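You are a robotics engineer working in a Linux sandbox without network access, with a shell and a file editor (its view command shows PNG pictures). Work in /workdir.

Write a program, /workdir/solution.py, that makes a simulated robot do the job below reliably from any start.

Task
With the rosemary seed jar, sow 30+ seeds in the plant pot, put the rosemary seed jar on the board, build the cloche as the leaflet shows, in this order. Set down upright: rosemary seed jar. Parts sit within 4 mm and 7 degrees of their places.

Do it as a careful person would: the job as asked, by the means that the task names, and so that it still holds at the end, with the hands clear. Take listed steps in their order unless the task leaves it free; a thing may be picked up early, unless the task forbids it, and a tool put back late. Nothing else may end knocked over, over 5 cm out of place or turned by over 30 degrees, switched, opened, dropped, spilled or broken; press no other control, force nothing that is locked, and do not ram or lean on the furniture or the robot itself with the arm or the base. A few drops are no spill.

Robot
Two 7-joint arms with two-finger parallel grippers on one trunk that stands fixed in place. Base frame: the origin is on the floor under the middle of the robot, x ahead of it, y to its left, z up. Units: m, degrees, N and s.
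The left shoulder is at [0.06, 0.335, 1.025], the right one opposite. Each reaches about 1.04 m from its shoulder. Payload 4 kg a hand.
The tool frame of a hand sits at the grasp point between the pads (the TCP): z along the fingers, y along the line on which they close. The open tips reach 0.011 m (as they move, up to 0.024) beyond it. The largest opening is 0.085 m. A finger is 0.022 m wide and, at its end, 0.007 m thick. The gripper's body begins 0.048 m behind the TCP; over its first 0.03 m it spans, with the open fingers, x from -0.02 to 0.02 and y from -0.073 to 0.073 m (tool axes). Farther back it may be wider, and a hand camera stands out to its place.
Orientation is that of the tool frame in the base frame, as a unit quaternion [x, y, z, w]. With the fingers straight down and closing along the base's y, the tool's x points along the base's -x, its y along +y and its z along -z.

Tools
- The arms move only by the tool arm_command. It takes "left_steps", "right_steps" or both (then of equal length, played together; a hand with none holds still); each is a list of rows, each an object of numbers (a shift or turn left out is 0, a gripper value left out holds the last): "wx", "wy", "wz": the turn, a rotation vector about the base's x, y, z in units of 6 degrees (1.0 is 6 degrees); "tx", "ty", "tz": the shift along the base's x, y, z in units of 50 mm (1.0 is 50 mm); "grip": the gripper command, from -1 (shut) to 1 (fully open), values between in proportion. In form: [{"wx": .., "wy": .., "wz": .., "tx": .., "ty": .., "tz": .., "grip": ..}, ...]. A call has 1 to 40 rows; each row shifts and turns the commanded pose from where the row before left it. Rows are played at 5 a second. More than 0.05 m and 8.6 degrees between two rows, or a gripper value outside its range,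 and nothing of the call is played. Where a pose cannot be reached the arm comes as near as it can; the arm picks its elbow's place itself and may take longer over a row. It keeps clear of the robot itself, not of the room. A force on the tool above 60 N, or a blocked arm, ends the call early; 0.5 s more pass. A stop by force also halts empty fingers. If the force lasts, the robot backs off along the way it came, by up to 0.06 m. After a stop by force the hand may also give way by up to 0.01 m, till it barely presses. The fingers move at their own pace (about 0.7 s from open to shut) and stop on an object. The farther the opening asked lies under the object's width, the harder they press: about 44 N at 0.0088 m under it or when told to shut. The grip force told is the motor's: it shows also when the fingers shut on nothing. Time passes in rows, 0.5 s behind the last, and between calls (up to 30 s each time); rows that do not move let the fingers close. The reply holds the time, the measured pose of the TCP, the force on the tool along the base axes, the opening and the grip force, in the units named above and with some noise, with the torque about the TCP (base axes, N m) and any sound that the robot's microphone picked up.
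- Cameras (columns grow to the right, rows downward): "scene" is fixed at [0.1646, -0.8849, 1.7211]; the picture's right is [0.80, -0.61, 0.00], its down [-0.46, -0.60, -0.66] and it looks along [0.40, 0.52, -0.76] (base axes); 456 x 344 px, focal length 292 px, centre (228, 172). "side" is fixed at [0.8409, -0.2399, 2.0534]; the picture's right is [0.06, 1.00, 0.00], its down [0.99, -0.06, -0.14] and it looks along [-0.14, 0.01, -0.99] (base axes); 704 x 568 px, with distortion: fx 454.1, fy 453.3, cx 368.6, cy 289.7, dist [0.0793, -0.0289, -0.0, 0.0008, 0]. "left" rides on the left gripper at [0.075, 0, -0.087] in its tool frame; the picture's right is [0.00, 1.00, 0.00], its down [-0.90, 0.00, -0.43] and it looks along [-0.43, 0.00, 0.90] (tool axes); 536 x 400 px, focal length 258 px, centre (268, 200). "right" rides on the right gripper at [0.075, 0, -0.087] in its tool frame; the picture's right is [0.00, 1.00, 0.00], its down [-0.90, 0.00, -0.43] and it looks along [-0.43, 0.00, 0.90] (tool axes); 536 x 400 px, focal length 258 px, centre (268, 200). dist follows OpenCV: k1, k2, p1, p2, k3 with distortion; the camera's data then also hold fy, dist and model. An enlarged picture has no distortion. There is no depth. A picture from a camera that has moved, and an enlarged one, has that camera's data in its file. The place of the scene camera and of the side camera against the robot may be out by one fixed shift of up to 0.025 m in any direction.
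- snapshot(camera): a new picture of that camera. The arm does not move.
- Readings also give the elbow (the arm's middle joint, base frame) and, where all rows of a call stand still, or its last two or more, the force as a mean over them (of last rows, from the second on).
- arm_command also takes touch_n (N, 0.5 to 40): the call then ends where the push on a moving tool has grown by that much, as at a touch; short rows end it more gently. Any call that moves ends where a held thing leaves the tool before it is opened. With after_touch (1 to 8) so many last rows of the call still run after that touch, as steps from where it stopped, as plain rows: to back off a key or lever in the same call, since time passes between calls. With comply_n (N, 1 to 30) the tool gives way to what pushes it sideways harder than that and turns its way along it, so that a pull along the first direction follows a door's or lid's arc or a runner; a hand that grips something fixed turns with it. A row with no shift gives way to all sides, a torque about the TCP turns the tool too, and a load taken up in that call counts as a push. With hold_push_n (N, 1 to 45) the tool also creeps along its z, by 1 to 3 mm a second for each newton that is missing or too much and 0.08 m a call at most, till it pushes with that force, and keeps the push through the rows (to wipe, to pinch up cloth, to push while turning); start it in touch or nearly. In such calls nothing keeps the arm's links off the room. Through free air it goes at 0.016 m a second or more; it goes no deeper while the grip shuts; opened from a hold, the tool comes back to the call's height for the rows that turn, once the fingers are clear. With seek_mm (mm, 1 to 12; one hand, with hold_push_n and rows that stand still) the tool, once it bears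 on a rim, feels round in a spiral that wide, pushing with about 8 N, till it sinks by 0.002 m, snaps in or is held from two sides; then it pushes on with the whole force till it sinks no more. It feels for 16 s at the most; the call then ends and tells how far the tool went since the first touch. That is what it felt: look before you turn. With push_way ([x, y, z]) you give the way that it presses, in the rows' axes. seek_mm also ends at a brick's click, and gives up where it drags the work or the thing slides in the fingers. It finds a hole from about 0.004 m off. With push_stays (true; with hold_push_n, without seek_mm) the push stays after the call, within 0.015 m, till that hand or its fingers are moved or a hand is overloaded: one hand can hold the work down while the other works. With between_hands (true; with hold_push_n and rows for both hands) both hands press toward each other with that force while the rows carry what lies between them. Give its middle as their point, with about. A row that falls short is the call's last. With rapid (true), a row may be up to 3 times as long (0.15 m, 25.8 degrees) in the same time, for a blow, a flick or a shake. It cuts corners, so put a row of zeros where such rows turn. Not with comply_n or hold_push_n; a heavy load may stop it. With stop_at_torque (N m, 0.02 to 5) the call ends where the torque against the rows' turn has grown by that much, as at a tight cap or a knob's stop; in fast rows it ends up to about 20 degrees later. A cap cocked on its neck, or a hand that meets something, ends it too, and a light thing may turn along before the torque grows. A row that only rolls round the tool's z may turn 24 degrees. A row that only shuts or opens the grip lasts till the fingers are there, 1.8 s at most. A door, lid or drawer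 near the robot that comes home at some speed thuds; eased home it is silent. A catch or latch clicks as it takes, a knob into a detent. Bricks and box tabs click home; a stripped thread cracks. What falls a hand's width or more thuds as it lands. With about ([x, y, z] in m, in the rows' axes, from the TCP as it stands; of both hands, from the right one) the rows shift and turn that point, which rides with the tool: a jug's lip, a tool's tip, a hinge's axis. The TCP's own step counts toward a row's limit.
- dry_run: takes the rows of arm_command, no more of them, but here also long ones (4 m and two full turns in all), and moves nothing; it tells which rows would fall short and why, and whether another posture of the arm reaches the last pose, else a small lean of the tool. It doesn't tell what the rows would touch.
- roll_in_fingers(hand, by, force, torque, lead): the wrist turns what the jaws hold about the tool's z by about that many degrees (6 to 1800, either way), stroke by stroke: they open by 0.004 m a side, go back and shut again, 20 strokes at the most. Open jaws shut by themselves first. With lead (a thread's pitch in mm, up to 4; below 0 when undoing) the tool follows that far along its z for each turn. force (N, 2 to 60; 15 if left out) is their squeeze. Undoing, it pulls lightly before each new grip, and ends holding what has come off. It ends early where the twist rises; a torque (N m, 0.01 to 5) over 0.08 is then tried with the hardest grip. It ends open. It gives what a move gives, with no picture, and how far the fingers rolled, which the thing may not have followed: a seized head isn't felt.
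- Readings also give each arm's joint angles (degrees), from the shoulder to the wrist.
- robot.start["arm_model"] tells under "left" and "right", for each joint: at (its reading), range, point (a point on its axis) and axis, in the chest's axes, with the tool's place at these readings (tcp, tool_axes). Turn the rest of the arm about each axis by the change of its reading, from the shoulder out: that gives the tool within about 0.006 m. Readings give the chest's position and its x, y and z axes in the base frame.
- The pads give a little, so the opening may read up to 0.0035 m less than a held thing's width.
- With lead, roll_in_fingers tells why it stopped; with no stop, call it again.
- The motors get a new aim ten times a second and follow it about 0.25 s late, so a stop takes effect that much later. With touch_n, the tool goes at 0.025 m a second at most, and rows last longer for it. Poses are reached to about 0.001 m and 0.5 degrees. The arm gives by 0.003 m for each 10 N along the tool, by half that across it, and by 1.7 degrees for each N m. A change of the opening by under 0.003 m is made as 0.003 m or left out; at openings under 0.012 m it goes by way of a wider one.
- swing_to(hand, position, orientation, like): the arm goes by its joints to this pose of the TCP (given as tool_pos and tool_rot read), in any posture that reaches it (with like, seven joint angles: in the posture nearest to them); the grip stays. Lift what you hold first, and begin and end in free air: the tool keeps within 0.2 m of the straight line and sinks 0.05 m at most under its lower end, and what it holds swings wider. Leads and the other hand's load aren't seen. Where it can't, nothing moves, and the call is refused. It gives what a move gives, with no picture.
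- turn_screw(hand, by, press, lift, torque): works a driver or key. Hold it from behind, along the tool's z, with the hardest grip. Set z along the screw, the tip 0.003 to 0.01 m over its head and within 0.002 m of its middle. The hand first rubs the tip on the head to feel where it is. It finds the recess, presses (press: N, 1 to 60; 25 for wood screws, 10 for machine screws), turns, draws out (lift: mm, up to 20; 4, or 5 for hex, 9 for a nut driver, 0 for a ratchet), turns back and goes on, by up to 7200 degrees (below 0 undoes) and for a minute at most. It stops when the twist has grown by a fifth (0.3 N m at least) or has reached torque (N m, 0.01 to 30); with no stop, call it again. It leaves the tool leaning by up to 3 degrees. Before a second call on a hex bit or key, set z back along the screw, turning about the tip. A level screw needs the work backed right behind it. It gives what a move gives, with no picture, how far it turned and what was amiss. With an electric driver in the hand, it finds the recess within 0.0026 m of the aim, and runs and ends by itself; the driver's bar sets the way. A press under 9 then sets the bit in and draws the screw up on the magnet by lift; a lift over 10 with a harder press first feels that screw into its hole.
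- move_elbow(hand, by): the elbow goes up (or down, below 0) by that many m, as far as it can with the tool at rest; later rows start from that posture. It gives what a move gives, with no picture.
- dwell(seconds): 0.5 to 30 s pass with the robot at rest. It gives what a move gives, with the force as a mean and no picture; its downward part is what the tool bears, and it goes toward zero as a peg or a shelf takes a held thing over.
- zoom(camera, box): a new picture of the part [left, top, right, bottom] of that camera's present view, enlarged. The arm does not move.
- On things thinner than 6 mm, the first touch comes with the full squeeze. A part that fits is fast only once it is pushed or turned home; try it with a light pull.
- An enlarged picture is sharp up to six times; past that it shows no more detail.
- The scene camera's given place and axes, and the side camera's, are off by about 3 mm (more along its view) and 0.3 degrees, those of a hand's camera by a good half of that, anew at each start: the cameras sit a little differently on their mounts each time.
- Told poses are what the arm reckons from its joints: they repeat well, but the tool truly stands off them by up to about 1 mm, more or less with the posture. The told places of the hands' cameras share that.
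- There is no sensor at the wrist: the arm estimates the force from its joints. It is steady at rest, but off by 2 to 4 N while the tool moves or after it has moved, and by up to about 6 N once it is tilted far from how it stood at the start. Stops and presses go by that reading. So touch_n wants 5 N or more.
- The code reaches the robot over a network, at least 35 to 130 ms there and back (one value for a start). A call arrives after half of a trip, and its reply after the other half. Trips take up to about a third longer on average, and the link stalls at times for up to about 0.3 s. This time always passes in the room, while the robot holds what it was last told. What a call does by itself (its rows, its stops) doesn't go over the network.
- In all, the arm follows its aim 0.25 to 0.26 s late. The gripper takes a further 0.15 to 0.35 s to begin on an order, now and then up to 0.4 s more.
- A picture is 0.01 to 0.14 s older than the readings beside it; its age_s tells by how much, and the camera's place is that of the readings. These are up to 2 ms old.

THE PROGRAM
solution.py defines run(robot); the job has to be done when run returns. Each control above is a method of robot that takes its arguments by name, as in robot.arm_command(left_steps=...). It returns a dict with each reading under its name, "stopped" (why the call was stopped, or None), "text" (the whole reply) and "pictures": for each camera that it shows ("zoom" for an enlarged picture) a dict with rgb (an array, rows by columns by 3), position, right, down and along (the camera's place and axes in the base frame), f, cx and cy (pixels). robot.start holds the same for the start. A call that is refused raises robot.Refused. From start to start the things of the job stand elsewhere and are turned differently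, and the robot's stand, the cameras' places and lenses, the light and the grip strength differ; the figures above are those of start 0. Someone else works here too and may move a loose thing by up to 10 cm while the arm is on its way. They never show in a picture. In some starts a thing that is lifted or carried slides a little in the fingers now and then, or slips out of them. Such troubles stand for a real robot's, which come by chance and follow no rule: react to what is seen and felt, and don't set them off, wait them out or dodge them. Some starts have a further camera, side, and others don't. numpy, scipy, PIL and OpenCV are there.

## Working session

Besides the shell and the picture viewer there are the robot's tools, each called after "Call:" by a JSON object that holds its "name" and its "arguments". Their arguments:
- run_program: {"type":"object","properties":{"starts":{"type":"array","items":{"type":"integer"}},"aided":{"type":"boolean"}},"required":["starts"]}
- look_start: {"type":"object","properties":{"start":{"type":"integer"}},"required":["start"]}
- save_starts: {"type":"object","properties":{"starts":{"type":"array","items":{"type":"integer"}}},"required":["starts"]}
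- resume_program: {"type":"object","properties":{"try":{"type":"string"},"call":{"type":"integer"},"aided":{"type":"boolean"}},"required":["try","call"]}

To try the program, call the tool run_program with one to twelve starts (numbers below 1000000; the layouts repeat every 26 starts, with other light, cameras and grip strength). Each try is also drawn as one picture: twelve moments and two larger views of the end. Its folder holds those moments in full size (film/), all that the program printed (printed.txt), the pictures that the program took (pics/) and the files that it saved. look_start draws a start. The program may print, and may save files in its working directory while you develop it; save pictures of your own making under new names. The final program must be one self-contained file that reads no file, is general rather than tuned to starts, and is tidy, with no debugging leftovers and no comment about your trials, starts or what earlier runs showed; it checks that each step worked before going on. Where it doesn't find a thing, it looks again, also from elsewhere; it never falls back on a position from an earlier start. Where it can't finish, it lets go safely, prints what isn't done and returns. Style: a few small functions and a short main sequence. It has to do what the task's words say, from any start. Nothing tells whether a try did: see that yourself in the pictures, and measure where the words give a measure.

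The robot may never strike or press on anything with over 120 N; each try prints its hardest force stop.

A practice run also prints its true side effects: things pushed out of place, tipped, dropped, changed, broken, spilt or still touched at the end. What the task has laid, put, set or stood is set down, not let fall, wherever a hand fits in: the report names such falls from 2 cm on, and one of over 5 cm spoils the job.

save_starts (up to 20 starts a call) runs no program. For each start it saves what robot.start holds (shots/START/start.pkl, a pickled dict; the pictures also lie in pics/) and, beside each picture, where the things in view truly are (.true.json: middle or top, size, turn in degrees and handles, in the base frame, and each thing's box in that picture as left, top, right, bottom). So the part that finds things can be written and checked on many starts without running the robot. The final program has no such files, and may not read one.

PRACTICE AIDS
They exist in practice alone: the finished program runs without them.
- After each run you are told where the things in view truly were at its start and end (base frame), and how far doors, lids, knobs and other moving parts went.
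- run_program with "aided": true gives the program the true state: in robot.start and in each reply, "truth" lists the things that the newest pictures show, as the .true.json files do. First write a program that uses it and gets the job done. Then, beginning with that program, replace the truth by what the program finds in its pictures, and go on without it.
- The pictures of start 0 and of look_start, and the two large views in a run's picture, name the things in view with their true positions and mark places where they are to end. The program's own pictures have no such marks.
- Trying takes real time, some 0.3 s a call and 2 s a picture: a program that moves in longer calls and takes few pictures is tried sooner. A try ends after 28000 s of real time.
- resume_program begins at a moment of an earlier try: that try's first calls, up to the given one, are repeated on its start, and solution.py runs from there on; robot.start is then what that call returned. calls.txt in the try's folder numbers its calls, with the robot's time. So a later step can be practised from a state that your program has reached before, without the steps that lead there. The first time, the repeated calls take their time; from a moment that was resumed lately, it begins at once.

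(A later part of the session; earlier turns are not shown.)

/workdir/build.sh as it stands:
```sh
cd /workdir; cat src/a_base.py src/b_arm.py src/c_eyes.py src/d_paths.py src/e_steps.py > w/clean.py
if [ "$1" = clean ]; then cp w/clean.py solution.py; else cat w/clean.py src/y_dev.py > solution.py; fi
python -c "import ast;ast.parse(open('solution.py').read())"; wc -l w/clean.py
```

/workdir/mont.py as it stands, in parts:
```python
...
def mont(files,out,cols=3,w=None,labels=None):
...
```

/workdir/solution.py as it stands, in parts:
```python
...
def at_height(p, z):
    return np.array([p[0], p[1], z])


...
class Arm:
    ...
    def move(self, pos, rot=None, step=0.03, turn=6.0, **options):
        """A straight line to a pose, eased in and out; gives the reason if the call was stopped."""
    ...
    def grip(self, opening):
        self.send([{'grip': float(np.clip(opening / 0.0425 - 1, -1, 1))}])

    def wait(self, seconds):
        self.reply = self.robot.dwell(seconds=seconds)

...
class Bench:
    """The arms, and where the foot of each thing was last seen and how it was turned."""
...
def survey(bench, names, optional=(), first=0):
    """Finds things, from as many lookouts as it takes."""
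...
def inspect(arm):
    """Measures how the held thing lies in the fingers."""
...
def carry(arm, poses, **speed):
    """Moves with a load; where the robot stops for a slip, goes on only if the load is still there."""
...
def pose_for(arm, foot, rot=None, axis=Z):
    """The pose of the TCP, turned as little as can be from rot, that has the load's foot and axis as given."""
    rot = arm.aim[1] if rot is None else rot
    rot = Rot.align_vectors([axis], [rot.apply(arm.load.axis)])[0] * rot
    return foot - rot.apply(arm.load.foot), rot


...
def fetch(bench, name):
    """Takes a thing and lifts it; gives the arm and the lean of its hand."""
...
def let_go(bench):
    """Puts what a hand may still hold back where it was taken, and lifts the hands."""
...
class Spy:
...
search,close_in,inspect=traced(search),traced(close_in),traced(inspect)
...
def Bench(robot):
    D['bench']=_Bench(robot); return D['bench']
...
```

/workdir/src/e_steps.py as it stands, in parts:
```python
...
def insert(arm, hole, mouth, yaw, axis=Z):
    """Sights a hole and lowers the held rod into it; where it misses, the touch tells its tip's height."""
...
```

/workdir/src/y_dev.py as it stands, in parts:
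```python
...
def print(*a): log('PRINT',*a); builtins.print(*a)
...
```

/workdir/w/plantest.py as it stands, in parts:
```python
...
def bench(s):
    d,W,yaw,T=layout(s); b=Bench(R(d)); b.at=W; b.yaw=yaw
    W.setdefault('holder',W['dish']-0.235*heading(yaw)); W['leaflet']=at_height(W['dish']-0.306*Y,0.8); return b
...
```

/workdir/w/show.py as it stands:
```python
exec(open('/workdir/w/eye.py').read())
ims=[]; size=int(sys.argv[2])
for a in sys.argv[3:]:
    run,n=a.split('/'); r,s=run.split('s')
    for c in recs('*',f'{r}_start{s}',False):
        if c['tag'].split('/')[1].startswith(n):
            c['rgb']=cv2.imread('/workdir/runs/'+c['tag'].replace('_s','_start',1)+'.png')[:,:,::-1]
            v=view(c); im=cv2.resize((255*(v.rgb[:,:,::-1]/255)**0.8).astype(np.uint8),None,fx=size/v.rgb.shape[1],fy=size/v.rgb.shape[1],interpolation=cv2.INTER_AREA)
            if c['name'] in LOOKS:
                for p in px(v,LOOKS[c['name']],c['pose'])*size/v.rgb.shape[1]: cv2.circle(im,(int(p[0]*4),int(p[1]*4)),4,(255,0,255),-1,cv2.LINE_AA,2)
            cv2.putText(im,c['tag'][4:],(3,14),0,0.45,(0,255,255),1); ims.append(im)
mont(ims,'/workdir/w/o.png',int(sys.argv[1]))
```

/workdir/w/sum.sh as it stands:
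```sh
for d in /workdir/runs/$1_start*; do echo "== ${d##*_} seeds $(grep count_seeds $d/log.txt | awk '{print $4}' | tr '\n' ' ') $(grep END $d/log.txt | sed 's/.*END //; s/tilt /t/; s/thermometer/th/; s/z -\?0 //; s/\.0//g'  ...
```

```bash
cd /workdir; sh w/sum.sh 035; sed -n 10,45p runs/035_start79/log.txt | cut -c1-170; echo; grep -n -A60 "sits ('thermometer" runs/035_start91/log.txt | cut -c1-170
```

```text
== start79 seeds 269  pot [-1 1] t0;stake [0 1.5] t1;th [1 -2.5] z -1 t4;dome [2 1] t0;plug [3 0] t0;
== start82 seeds 88  pot [-1 1] t0;stake [-1 -0.5] t0;th [-1 -3.5] z -1 t4;dome [1 -1] t0;plug [2 -1] t0;
== start83 seeds 204  pot [2 2] t0;stake [-0 0.5] t0;th [-3 -2.5] z -1 t5;dome [-1 1] t0;plug [0 1] t0;
== start84 seeds 43  pot [-2 1] t0;stake [-1 1.5] t2;th [-1 -2.5] z -1 t4;dome [0 1] t0;plug [0 0] t0;
== start85 seeds 187  pot [0 1] t0;stake [-1 -0.5] t0;th [-1 -3.5] z -1 t4;dome [0 -2] t0;plug [1 -2] t0;
== start86 seeds 246  pot [-2 -1] t0;stake [-0 -0.5] t0;th [0 -2.5] t3;dome [1 1] t0;plug [1 1] t0;
== start87 seeds 79  pot [-1 2] t0;stake [0 0.5] t0;th [-0 -2.5] z -1 t3;dome [0 0] t0;plug [0 -1] t0;
== start88 seeds 203  pot [0 1] t0;stake [0 -1.5] t2;th [2 -2.5] z -1 t4;dome [0 0] t0;plug [1 0] t0;
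== start89 seeds 158  pot [-2 0] t0;stake [0 -1.5] t1;th [3 -0.5] z -1 t5;dome [-1 -1] t0;plug [0 -1] t0;
== start90 seeds 232  pot [0 -1] t0;stake [0 0.5] t0;th [3 2.5] z -1 t4;dome [1 -1] t0;plug [0 0] t0;
== start91 seeds 156  pot [0 2] t0;stake [0 1.5] t2;th [1 2.5] z -1 t4;dome [1 1] t0;plug [1 0] t0;
== start92 seeds 89  pot [0 -1] t0;stake [-0 0.5] t0;th [-1 -2.5] t3;dome [0 1] t0;plug [1 1] t0;
   15 c17   see 010_pot 0.90 1.00 d [-0.6 1.3 0.0] err [0.4 -0.7 0.0] 
   44 c18 begin ('left', 'y-60 l70', ['l6', 'r34'])
   44 c20   see 011_jar 0.64 1.00 d [-2.0 1.0 0.0] err [-2.2 0.1 3.0] 
   48 c22   see 012_jar 0.66 0.85 d [1.1 -3.0 -4.1] err [-1.1 -2.9 -1.1] 
   51 c24   see 013_jar 0.68 0.87 d [-0.2 0.2 0.2] err [-1.3 -2.7 -0.9] 
   52 c26   see 014_jar 0.67 0.93 d [0.1 0.8 0.4] err [-1.2 -1.8 -0.5] 
   54 c28   see 015_jar 0.67 0.89 d [0.2 0.0 0.1] err [-1.0 -1.8 -0.4] 
   60 c33   see 016_held-jar 0.62 0.92 d [-0.7 -0.5 -0.0] err [-1.3 -2.2 -0.2] tilt 0.2/0 w 39.6 f 18.0
   76 c37   see 017_held-jar 0.62 0.90 d [-0.2 0.1 -0.4] err [0.0 -1.6 0.5] tilt 0.5/1 w 39.6 f 18.1
   85 c43   see 018_pot 0.85 0.71 d [0.1 -0.6 2.0] err [0.5 -1.3 2.0] 
  112 c60   see 019_held-jar 0.61 0.93 d [0.1 0.3 0.0] err [0.3 -1.0 0.6] tilt 0.2/0 w 39.6 f 17.7
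  120 c63   see 020_held-jar 0.57 0.94 d [0.1 -0.2 0.3] err [0.5 -1.5 0.3] tilt 0.2/0 w 39.6 f 17.7
  120 c63 bring_over ('y12 l70', ['l6', 'l0'])
  131 c68   see 021_held-jar 0.60 0.93 d [0.0 -0.3 -0.3] err [0.9 -1.3 -0.4] tilt 0.3/0 w 39.6 f 18.3
  136 c71 stop: stopped in row 9 (left hand): the force on the tool changed  F [0.1, 1.5, -2.6] w 0.0396 []
  136 c71 lower (True, 'foot 0.8075 aim 0.8030', [0.1, 1.5, -2.6])
  136 c72   see 022_held-jar 0.61 0.92 d [0.1 -0.1 -0.1] err [0.4 -1.1 -0.6] tilt 0.4/0 w 39.6 f 17.8
  141 c75   see 023_jar 0.63 0.72 d [0.4 1.0 -0.7] err [1.9 -0.4 -0.7] 
  141 c75 sits ('jar', True)
  154 c77 begin ('left', 'y0 l36', ['l2', 'r2'])
  154 c78   see 024_pot 0.85 1.00 d [-2.5 0.3 0.0] err [-1.9 -1.0 2.0] 
  154 c79 count_seeds 269
  163 c80 begin ('left', 'y0 l70', ['l1', 'r1'])
  164 c82   see 025_pot 0.88 0.97 d [2.1 0.5 0.0] err [0.1 -0.5 2.0] 
  167 c84   see 026_pot 0.89 1.00 d [0.1 -0.9 -0.6] err [0.2 -1.4 1.3] 
  170 c86   see 027_pot 0.88 1.00 d [0.0 0.2 0.3] err [0.2 -1.2 1.7] 
  172 c88   see 028_pot 0.88 1.00 d [-0.2 -0.1 -0.6] err [0.1 -1.3 1.0] 
  174 c90   see 029_pot 0.78 0.99 d [1.1 -0.8 0.2] err [0.2 -1.0 1.2] 
  180 c95   NOT 030_held-pot 0.23 0.71 d [-17.7 -5.7 -10.0] err [-4.4 1.9 17.7] tilt 11.4/11 w 79.6 f 9.0
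  180 c96   see 031_held-pot 0.77 0.99 d [-9.5 -0.7 -17.4] err [4.5 -1.1 10.3] tilt 8.4/10 w 79.6 f 9.0
  189 c100   see 032_held-pot 0.76 0.99 d [-0.3 -0.4 0.3] err [3.2 0.4 1.8] tilt 0.5/2 w 79.6 f 8.3
  189 c100 bring_over ('y12 l79', ['l0'])
  194 c105   NOT 033_dish 0.40 0.90 d [5.0 0.8 0.0] err [5.1 1.9 0.0] 
  194 c110   NOT 035_dish 0.40 0.93 d [1.1 0.8 0.0] err [5.1 1.8 0.0] 
  194 c111   NOT 036_dish 0.23 0.11 d [-10.9 -0.3 0.0] err [-22.9 -211.3 0.0] 
  194 c112   NOT 037_dish 0.11 0.84 d [0.6 -0.5 0.0] err [-131.4 124.5 0.0] 

77:  341 c188 sits ('thermometer', True)
78-  363 c191 begin ('right', 'y-12 l32', ['linf', 'r5', 'l5', 'r0', 'l1'])
79-  366 c194   see 059_dome 0.66 0.97 d [1.6 -3.5 -0.8] err [1.4 0.2 -0.8] 
80-  368 c196   see 060_dome 0.66 0.98 d [-0.0 0.3 0.2] err [1.4 0.6 -0.6] 
81-  370 c198   see 061_dome 0.65 0.98 d [-0.1 -0.3 0.1] err [1.3 0.2 -0.5] 
82-  372 c200   see 062_dome 0.65 0.99 d [0.2 0.1 -0.0] err [1.5 0.3 -0.5] 
83-  379 c205   see 063_held-dome 0.58 0.96 d [1.0 -0.3 -0.7] err [2.2 -0.1 -1.0] tilt 0.2/0 w 36.7 f 38.2
84-  388 c209   see 064_held-dome 0.53 0.82 d [-0.6 -0.4 0.6] err [0.9 0.4 -0.1] tilt 0.3/0 w 36.7 f 38.3
85-  388 c209 bring_over ('y11 l32', ['r0'])
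86-  388 c210   see 065_dish-under-glass 0.30 d [9.9 2.9 0.0] err [10.0 6.8 0.0] 
87-  397 c213 lower (False, 'foot 0.8452 aim 0.8450', [2.3, 2.0, -3.6])
88-  403 c217 stop: stopped in row 9 (right hand): the force on the tool changed F [2.7, 1.5, -1.4] w 0.0367 []
89-  403 c217 lower (True, 'foot 0.8299 aim 0.8090', [2.7, 1.5, -1.4])
90-  407 c219 MOVED thermometer [-1.0 3.0 0.0] yaw 0.0 tilt 2
91-  407 c219   see 066_held-dome 0.51 0.83 d [0.4 0.6 -0.3] err [1.9 0.6 -0.2] tilt 0.3/0 w 36.7 f 38.1
92-  407 c220   see 067_dish-under-glass 0.31 d [2.2 0.9 0.0] err [12.2 7.7 0.0] 
93-  418 c225 lower (False, 'foot 0.8445 aim 0.8450', [2.3, -0.1, -1.9])
94-  422 c228 stop: stopped in row 6 (right hand): the force on the tool changed F [1.3, 1.9, -1.5] w 0.0367 []
95-  422 c228 lower (True, 'foot 0.8380 aim 0.8090', [1.3, 1.9, -1.5])
96-  426 c230   see 068_held-dome 0.51 0.85 d [-0.3 -0.4 0.2] err [1.4 0.5 0.6] tilt 0.3/1 w 36.7 f 38.3
97-  426 c231   see 069_dish-under-glass 0.32 d [6.8 4.0 0.0] err [18.9 11.8 0.0] 
98-  438 c236 lower (False, 'foot 0.8453 aim 0.8450', [1.8, -0.5, -2.8])
99-  442 c239 stop: stopped in row 6 (right hand): the force on the tool changed F [0.4, -0.9, -2.7] w 0.0367 []
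100-  442 c239 lower (True, 'foot 0.8377 aim 0.8090', [0.4, -0.9, -2.7])
101-  446 c241 MOVED pot [3.0 2.0 0.0] yaw 4.0 tilt 0
102-  446 c241 MOVED thermometer [4.0 2.0 0.0] yaw -16.0 tilt 4
103-  446 c241   see 070_held-dome 0.52 0.85 d [-0.9 -0.5 -0.1] err [1.6 0.4 0.4] tilt 0.4/1 w 36.7 f 38.6
104-  446 c242   see 071_dish-under-glass 0.26 d [7.3 -11.2 0.0] err [26.2 0.6 0.0] 
105-  454 c247 stop: stopped in row 11 (right hand): the force on the tool change F [1.0, -0.6, -0.5] w 0.0367 []
106-  454 c247 lower (True, 'foot 0.9281 aim 0.8450', [1.0, -0.6, -0.5])
107-  455 c249   see 072_held-dome 0.53 0.82 d [-0.0 0.1 0.0] err [1.7 1.0 0.8] tilt 0.5/0 w 36.7 f 38.1
108-  455 c249 PRINT Setback: the dome does not go down.
109-  470 c253 stop: stopped in row 25 (right hand): the force on the tool change F [1.1, 1.4, -0.3] w 0.0367 []
110-  470 c253 lower (True, 'foot 0.8074 aim 0.8045', [1.1, 1.4, -0.3])
111-  484 c257 begin ('right', 'y0 l36', ['l0', 'r0'])
112-  484 c262   see 074_dish 0.56 0.46 d [-2.0 -1.3 0.0] err [-0.0 3.7 0.0] 
113-  484 c263   see 075_sockets 0.32 d [-0.1 -0.0 0.0] err [-0.1 3.7 0.0] dyaw -0.0 
114-  484 c264   see 076_dome 0.65 0.90 d [1.4 -1.8 0.0] err [-0.6 3.2 -0.5] 
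115-  501 c265 begin ('right', 'y0 l32', ['linf', 'r5', 'l6', 'r0'])
116-  504 c268   see 077_dome 0.70 0.98 d [1.7 -2.9 -0.2] err [1.2 0.3 -0.8] 
117-  506 c270   see 078_dome 0.68 0.97 d [0.3 -0.0 -0.2] err [1.5 0.3 -0.9] 
118-  508 c272   see 079_dome 0.67 0.97 d [0.5 0.1 -0.1] err [2.1 0.5 -1.0] 
119-  510 c274   see 080_dome 0.65 0.98 d [-0.6 0.1 0.2] err [1.4 0.6 -0.8] 
120-  515 c279   see 081_held-dome 0.60 0.94 d [-0.1 0.2 0.4] err [1.9 0.1 -0.3] tilt 0.3/0 w 38.1 f 37.1
121-  524 c283   see 082_held-dome 0.46 0.75 d [0.3 -0.4 0.4] err [0.7 0.5 0.3] tilt 0.1/0 w 38.1 f 35.6
122-  524 c283 bring_over ('y36 l32', ['r0'])
123-  524 c284   see 083_dish-under-glass 0.41 d [2.9 -1.5 0.0] err [2.8 2.3 0.0] 
124-  535 c289 lower (False, 'foot 0.8446 aim 0.8450', [1.2, 1.8, -2.8])
125-  543 c294 stop: stopped in row 15 (right hand): the force on the tool change F [2.5, 1.4, -0.6] w 0.0381 []
126-  543 c294 lower (True, 'foot 0.8151 aim 0.8090', [2.5, 1.4, -0.6])
127-  546 c297   see 084_dome 0.53 0.90 d [-0.2 -0.0 -0.5] err [1.7 1.3 -0.5] 
128-  546 c297 sits ('dome', True)
129-  574 c300 begin ('left', 'y-36 l28', ['l22', 'rinf', 'l14', 'rinf', 'l14', 'r437', 'r4959'])
130-  579 c303   see 085_plug 0.48 0.95 d [0.1 -3.1 -1.1] err [-0.4 0.4 -1.1] 
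131-  581 c305   see 086_plug 0.49 0.93 d [0.5 -0.4 0.1] err [0.1 0.1 -0.9] 
132-  583 c307   see 087_plug 0.51 0.91 d [-0.6 0.3 0.7] err [-0.5 0.4 -0.3] 
133-  584 c309   see 088_plug 0.52 0.90 d [-0.5 -0.0 0.1] err [-1.0 0.4 -0.2] 
134-  590 c314   see 089_held-plug 0.52 0.90 d [1.4 -1.1 -1.3] err [0.5 -0.6 -1.7] tilt 0.0/0 w 37.6 f 31.3
135-  599 c318   see 090_held-plug 0.49 0.88 d [-0.7 0.1 0.4] err [0.4 -0.1 -0.8] tilt 0.1/0 w 37.6 f 30.8
136-  599 c318 bring_over ('y-24 l28', ['l12'])
137-  599 c319   see 091_held-dome 0.49 0.73 d [-1.0 -1.0 -0.7] err [0.7 0.2 -1.2] 
```

View /workdir/runs/035_start79/film.png

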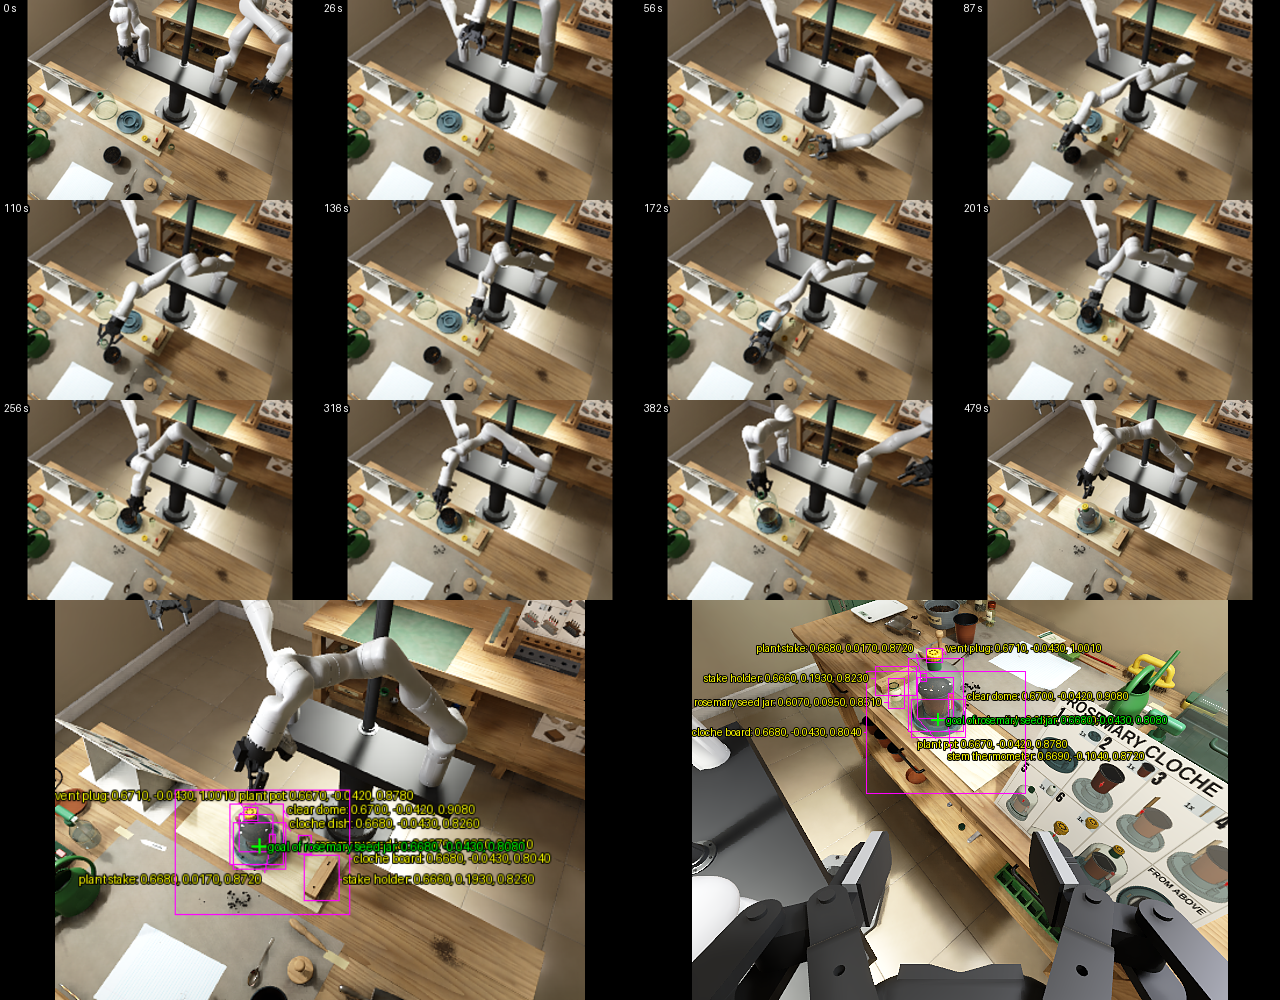

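```bash
cd /workdir; python w/show.py 3 520 035s79/029 035s79/030 035s79/031 035s79/032 035s79/033 035s79/039; grep -n -E "^ *(9[0-9]|10[0-5])\b" runs/035_start79/calls.txt | cut -c1-200; sed -n 46,56p runs/035_start79/log.txt | cut -c1-170; ls runs/035_start79/film; cat w/t23.py
```

```text
90:90 174.1 s zoom
91:91 175.2 s arm_command
92:92 176.3 s arm_command
93:93 177.7 s dwell
94:94 180.5 s arm_command
95:95 180.6 s zoom
96:96 181.2 s zoom
97:97 183.6 s arm_command
98:98 188.6 s arm_command
99:99 189.4 s arm_command
100:100 189.5 s zoom
101:101 191.0 s arm_command
102:102 191.8 s arm_command
103:103 192.7 s arm_command
104:104 193.5 s arm_command
105:105 193.6 s zoom
  194 c113   NOT 038_dish 0.16 0.55 d [10.5 11.9 0.0] err [386.5 512.9 0.0] 
  194 c114   see 039_held-pot 0.77 1.00 d [0.2 0.1 -0.0] err [3.4 0.1 0.3] tilt 0.4/1 w 79.6 f 8.6
  206 c119 lower (False, 'foot 0.8332 aim 0.8300', [-0.1, 1.1, 2.1])
  206 c120   see 040_held-pot 0.78 1.00 d [2.7 0.1 0.7] err [4.1 0.7 -1.1] tilt 1.9/0 w 79.2 f 8.1
  213 c124   see 041_pot 0.87 0.99 d [-1.5 -0.4 1.9] err [0.6 -0.3 1.9] 
  213 c124 sits ('pot', True)
  227 c126 begin ('left', 'y0 l20', ['l2', 'rinf'])
  231 c129   see 042_holder-from-near 0.68 d [-0.3 0.5 0.1] err [0.9 1.4 0.1] dyaw 0.4 
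  233 c131   see 043_holder-from-near 0.69 d [-0.4 0.1 -0.0] err [0.5 1.5 0.1] dyaw 0.4 
  235 c133   see 044_holder-from-near 0.63 d [0.2 -0.2 -0.1] err [0.7 1.3 -0.0] dyaw 0.3 
  237 c135   see 045_holder-from-near 0.64 d [-0.0 -0.2 0.1] err [0.6 1.1 0.0] dyaw 0.3 
00_0s.png
01_26s.png
02_56s.png
03_87s.png
04_110s.png
05_136s.png
06_172s.png
07_201s.png
08_256s.png
09_318s.png
10_382s.png
11_479s.png
exec(open('/workdir/w/eye.py').read())
import os,re
for d in sorted(glob.glob('/workdir/runs/'+sys.argv[1])):
    r=os.path.basename(d); H={c['tag'].split('/')[1]:c for c in recs('held-pot',r,False)}; out=[]
    for l in open(d+'/log.txt'):
        m=re.search(r'(see|NOT) (\d+_held-pot) (\S+).* w (\S+) f (\S+)',l)
        if m:
            c=H[m[2]]; t=c['truth'].get('pot'); out.append('%s%d/t%d/f%s'%('!'*(m[1]=='NOT'),round(1000*(c['tcp'][2]-t['foot_top_z'][0])),t['tilt'],m[5]))
        elif 'begin' in l and 'l70' in l: out.append('|')
        elif 'stop:' in l and ('row 1' not in l or 'row 1 ' in l): out.append('<'+re.sub(r'.*in row (\d+).* w ([\d.]+) (.*)\n',r'r\1 \2\3',l).replace('[]','')[:40]+'>')
    print(r[9:],' '.join(out))
```

View /workdir/w/o.png

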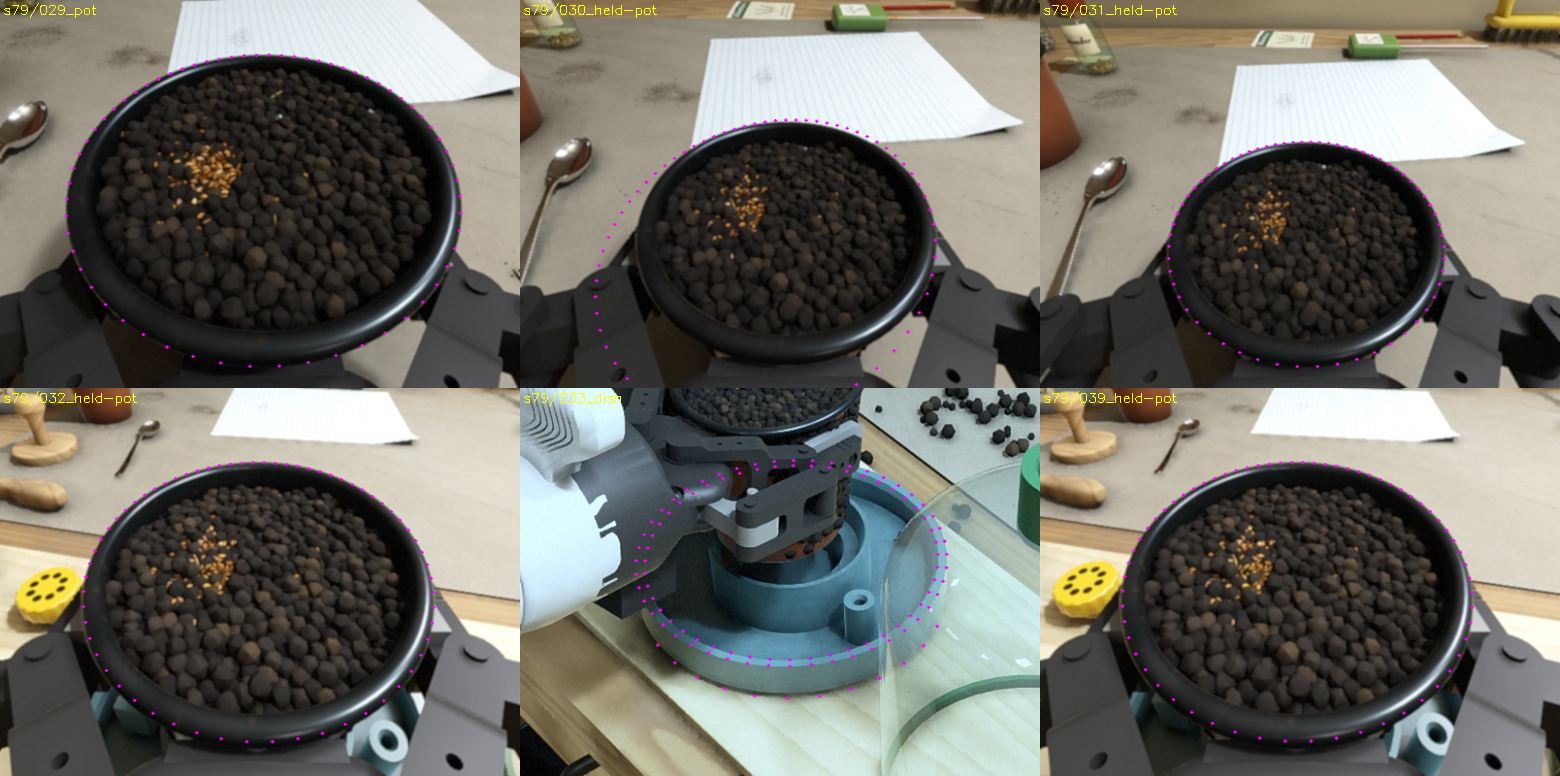

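```bash
cd /workdir; python - <<'EOF'
import cv2,numpy as np
a=cv2.imread('runs/035_start79/033_dish.png'); print(a.shape)
b=cv2.imread('runs/035_start79/film/07_201s.png'); print(b.shape)
c=cv2.imread('runs/035_start79/film/11_479s.png')
A=cv2.resize(a[0:260,150:536],None,fx=2.4,fy=2.4,interpolation=cv2.INTER_CUBIC)
A=(255*(A/255)**0.6).astype(np.uint8)
h,w=b.shape[:2]
B=cv2.resize(c[int(h*.45):int(h*.9),int(w*.15):int(w*.6)],(int(A.shape[0]*w/h),A.shape[0]),interpolation=cv2.INTER_CUBIC)
cv2.imwrite('w/o.png',np.hstack([A,B]))
EOF
python w/t23.py '03[45]*'
```

```text
(400, 536, 3)
(400, 640, 3)
74 | | 47/t0/f3.8 49/t1/f4.2 48/t1/f4.2 45/t0/f4.6
75 | | 46/t0/f3.9 48/t1/f3.4 47/t1/f3.7 44/t0/f3.1
76 | <r9 0.0397> | <r1 0.0771> 48/t3/f1.6 48/t3/f1.5 50/t4/f1.8 46/t1/f1.9 40/t0/f1.7
77 | <r9 0.0383> | 47/t0/f3.6 47/t0/f3.4 47/t1/f3.8 44/t0/f3.2
78 | | 47/t0/f4.4 47/t1/f3.9 47/t0/f4.5 44/t0/f2.9
79 
80 | <r8 0.0384> | 46/t0/f4.7 47/t1/f5.0 48/t1/f4.8 47/t1/f5.1
81 | | 48/t0/f8.8 50/t2/f8.4 51/t3/f9.0 48/t1/f8.8
79 | <r9 0.0396> | !74/t11/f9.0 74/t10/f9.0 65/t2/f8.3 64/t1/f8.6 62/t0/f8.1
82 | | 46/t0/f3.7 48/t1/f3.7 47/t0/f3.5 44/t0/f3.3
83 | | 47/t0/f3.2 48/t1/f2.8 48/t1/f3.2 42/t0/f2.9
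84 | <r9 0.0397> | 45/t0/f4.3 46/t0/f4.2 47/t1/f4.0 45/t0/f4.9
85 | <r8 0.0391> | 46/t0/f3.7 47/t1/f3.7 47/t1/f4.4 46/t0/f4.0
86 | | 44/t0/f3.5 45/t0/f3.4 45/t0/f3.6 44/t0/f3.8
87 | <r9 0.0383> | 46/t0/f3.5 45/t0/f4.3 44/t0/f4.4 42/t0/f3.8
88 | | 46/t0/f3.8 47/t1/f3.8 46/t1/f3.3 44/t0/f2.8
89 | <r8 0.0396> | 47/t0/f3.6 49/t1/f3.5 47/t1/f3.6 44/t0/f4.6
90 | | 47/t0/f3.4 48/t0/f3.3 48/t0/f3.3 45/t0/f3.3
91 | | 47/t0/f4.4 47/t1/f4.4 47/t1/f5.2 <r20 0.0777> 44/t0/f4.6 <r9 0.0367> <r6 0.0367> <r6 0.0367> <r25 0.0367>
92 | <r9 0.0385> | 47/t0/f3.8 48/t1/f3.6 48/t1/f3.2 <r20 0.0781> 42/t0/f3.4
```

View /workdir/w/o.png

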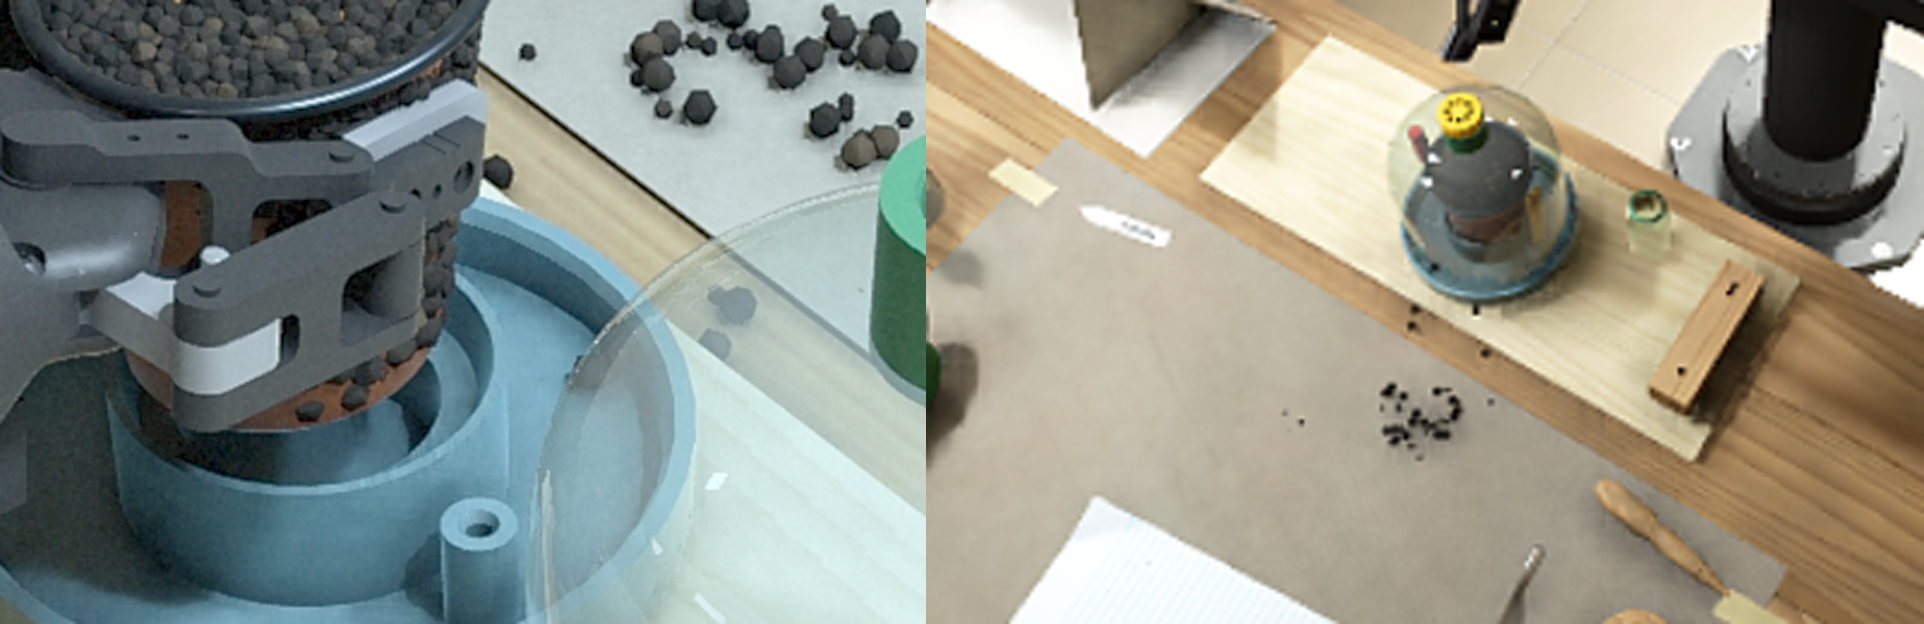

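```bash
cd /workdir; python w/t23.py '02[4-9]*' | grep -E "(5[5-9]|[67][0-9])/t|/t([5-9]|[1-9][0-9])" | cut -c1-330; echo; python w/t23.py '03[0-3]*' | cut -c1-330; ls runs | grep -E "^0(2[4-9]|3[0-3])" | tr '\n' ' '; cat w/x5.py
```

```text
40 | 47/t0/f2.9 48/t1/f3.7 | 47/t0/f3.5 47/t1/f3.3 | 47/t0/f3.6 48/t1/f3.5 48/t1/f3.4 46/t0/f4.2
55 | 48/t0/f4.2 47/t1/f3.2 | 48/t0/f3.2 47/t1/f3.2 | 50/t0/f3.5 49/t1/f3.5 49/t1/f3.6 44/t0/f4.4
56 | 46/t0/f7.3 49/t2/f7.8 | 47/t0/f3.5 49/t1/f3.5 | 48/t0/f3.6 49/t1/f3.7 49/t1/f3.7 45/t0/f3.8
63 | 46/t0/f4.3 47/t1/f4.1 | 47/t0/f5.3 47/t0/f4.9 | 46/t0/f4.2 47/t0/f4.8 46/t0/f4.5 45/t0/f3.9
69 | <r1 0.0772> 46/t1/f1.1 51/t1/f1.5 | 46/t0/f1.1 <r3 0.0768> 49/t2/f1.2 50/t2/f1.4 | <r1 0.0768> 48/t1/f1.3 49/t1/f1.6 50/t0/f0.9 52/t2/f1.4 48/t0/f2.8
70 | 47/t0/f3.6 48/t1/f3.4 | 47/t0/f3.3 47/t1/f2.9 | 46/t0/f3.8 46/t1/f3.2 47/t0/f3.3 45/t0/f2.9
71 | 46/t0/f3.8 48/t1/f4.3 | 48/t0/f4.5 49/t1/f4.9 | 48/t0/f3.7 58/t5/f3.8 52/t1/f3.6 51/t0/f3.9
72 | 48/t0/f4.0 50/t2/f3.7 | 48/t0/f3.9 50/t2/f3.7 | 48/t0/f3.3 48/t1/f3.0 49/t2/f3.6 45/t0/f3.4
024_start44 024_start47 024_start49 024_start56 024_start57 024_start58 024_start59 024_start60 024_start61 024_start62 024_start63 024_start64 025_start49 025_start57 025_start63 025_start65 025_start66 025_start67 026_start38 026_start53 026_start56 026_start57 026_start63 026_start64 027_start68 027_start69 027_start70 027_start71 027_start72 027_start73 028_start72 029_start72 030_start40 030_start55 030_start56 030_start63 030_start69 030_start70 030_start71 030_start72 031_start69 032_start63 033_start69 033_start73 033_start77 033_start80 
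# ======================= pot trial
_w2=watch
def watch(*a):
    D['w2']=D.get('w2',0)+1
    if D['w2']<3: log('INJECT watch'); raise Setback('the dish was moved')
def run(robot):
    robot=Spy(robot); bench=Bench(robot)
    survey(bench,['dish','board','stake','dome','plug','jar','pot'])
    try: put(bench,'pot')
    except Exception: print('EXC',traceback.format_exc()[-500:])Traceback (most recent call last):
  File "/workdir/w/t23.py", line 5, in <module>
    for l in open(d+'/log.txt'):
             ~~~~^^^^^^^^^^^^^^
FileNotFoundError: [Errno 2] No such file or directory: '/workdir/runs/028_start72/log.txt'
Traceback (most recent call last):
  File "/workdir/w/t23.py", line 5, in <module>
    for l in open(d+'/log.txt'):
             ~~~~^^^^^^^^^^^^^^
FileNotFoundError: [Errno 2] No such file or directory: '/workdir/runs/031_start69/log.txt'
```

```bash
cd /workdir; sed -i "s#^    r=os.path.basename(d);#    if not os.path.exists(d+'/log.txt'): continue\n    r=os.path.basename(d);#; s#print(r\[9:\],#print(r[:3],r[9:],#" w/t23.py; python w/t23.py '02[1-7]*' | grep -E "(5[5-9]|[67][0-9])/t|/t([5-9]|[1-9][0-9])" | cut -c1-260; echo; python w/t23.py '033*' | cut -c1-260; python - <<'EOF'
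import cv2,glob,numpy as np,sys
sys.path.insert(0,'/workdir'); from mont import mont
ims=[]
for r in ['030_start71','026_start63','027_start70','027_start69','027_start71','027_start72']:
    f=sorted(glob.glob(f'/workdir/runs/{r}/film/11*'))[0]; c=cv2.imread(f); h,w=c.shape[:2]
    c=cv2.resize(c[int(h*.4):,int(w*.1):int(w*.7)],None,fx=1.4,fy=1.4,interpolation=cv2.INTER_CUBIC); cv2.putText(c,r,(3,14),0,0.5,(0,255,255),1); ims.append(c)
mont(ims,'/workdir/w/o.png',3)
EOF
```

```text
033 69 | | | 46/t0/f3.4 49/t2/f3.5 <r25 0.0775> | 47/t0/f3.9 50/t2/f3.8 49/t2/f4.2 45/t0/f3.7 <r6 0.0> <r25 0.0372> < 1051 c522 stop: None F [0.1, 0.9, 1.1] >
033 73 | | <r8 0.0385> | 47/t0/f3.9 53/t3/f4.6 | 44/t0/f3.6 46/t0/f3.7 45/t0/f3.6 43/t0/f3.4 <r4 0.0263> <r24 0.0371> < 1061 c552 stop: None F [-0.6, 0.1, -1.9>
033 77 | | <r8 0.0383['the right wrist leant on some> <r8 0.0383['stops so far: 1']> | 46/t0/f3.5 46/t1/f3.1 | 45/t0/f3.3 45/t1/f3.8 45/t1/f3.5 44/t0/f3.7 <r25 0.0375['stops so far: 1']> < 1036 c509 stop: None F [0.9, 0.7, 2.5] >
033 80 | | <r7 0.0384> <r24 0.0384> | <r7 0.0384> | <r25 0.0384>
```

View /workdir/w/o.png

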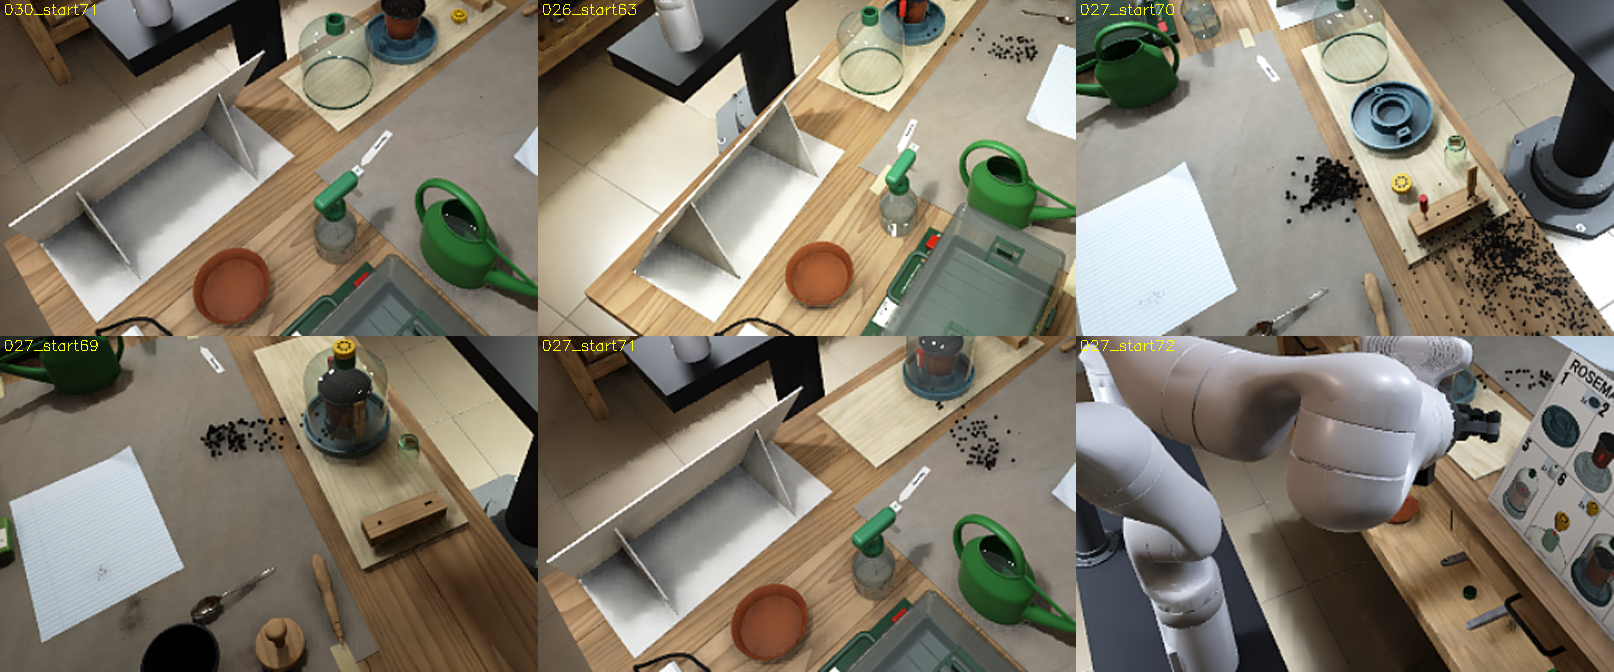

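```bash
cd /workdir; cat > w/x6.py <<'EOF'

# ======================= pot spill trial
import os
def run(robot):
    robot=Spy(robot); bench=Bench(robot); k=int(os.getcwd().split('start')[-1])%4 if 'start' in os.getcwd() else 0
    survey(bench,['dish','board','stake','dome','plug','jar','pot'])
    arm,lean=fetch(bench,'pot'); home=arm.foot; far=at_height(bench.at['dish'],home[2]+0.005)
    if k==3: arm.grip(0.0735); arm.wait(0.8)
    for goal in (far,home):
        if k<3:
            p,r=arm.aim; side=r.apply(Y)
            arm.move(p,Rot.from_rotvec(side*np.radians(10))*r,turn=8); arm.move(p,r,turn=3)
        if k==1: arm.wait(6)
        inspect(arm)
        carry(arm,[pose_for(arm,goal)],step=0.005 if k==2 else 0.018,turn=3); inspect(arm)
    let_go(bench); builtins.print('variant',['tip','tip+wait','tip+slow','squeeze'][k],os.getcwd()[-12:])
EOF
sh build.sh; cat w/x6.py >> solution.py
```

```text
1146 w/clean.py
```

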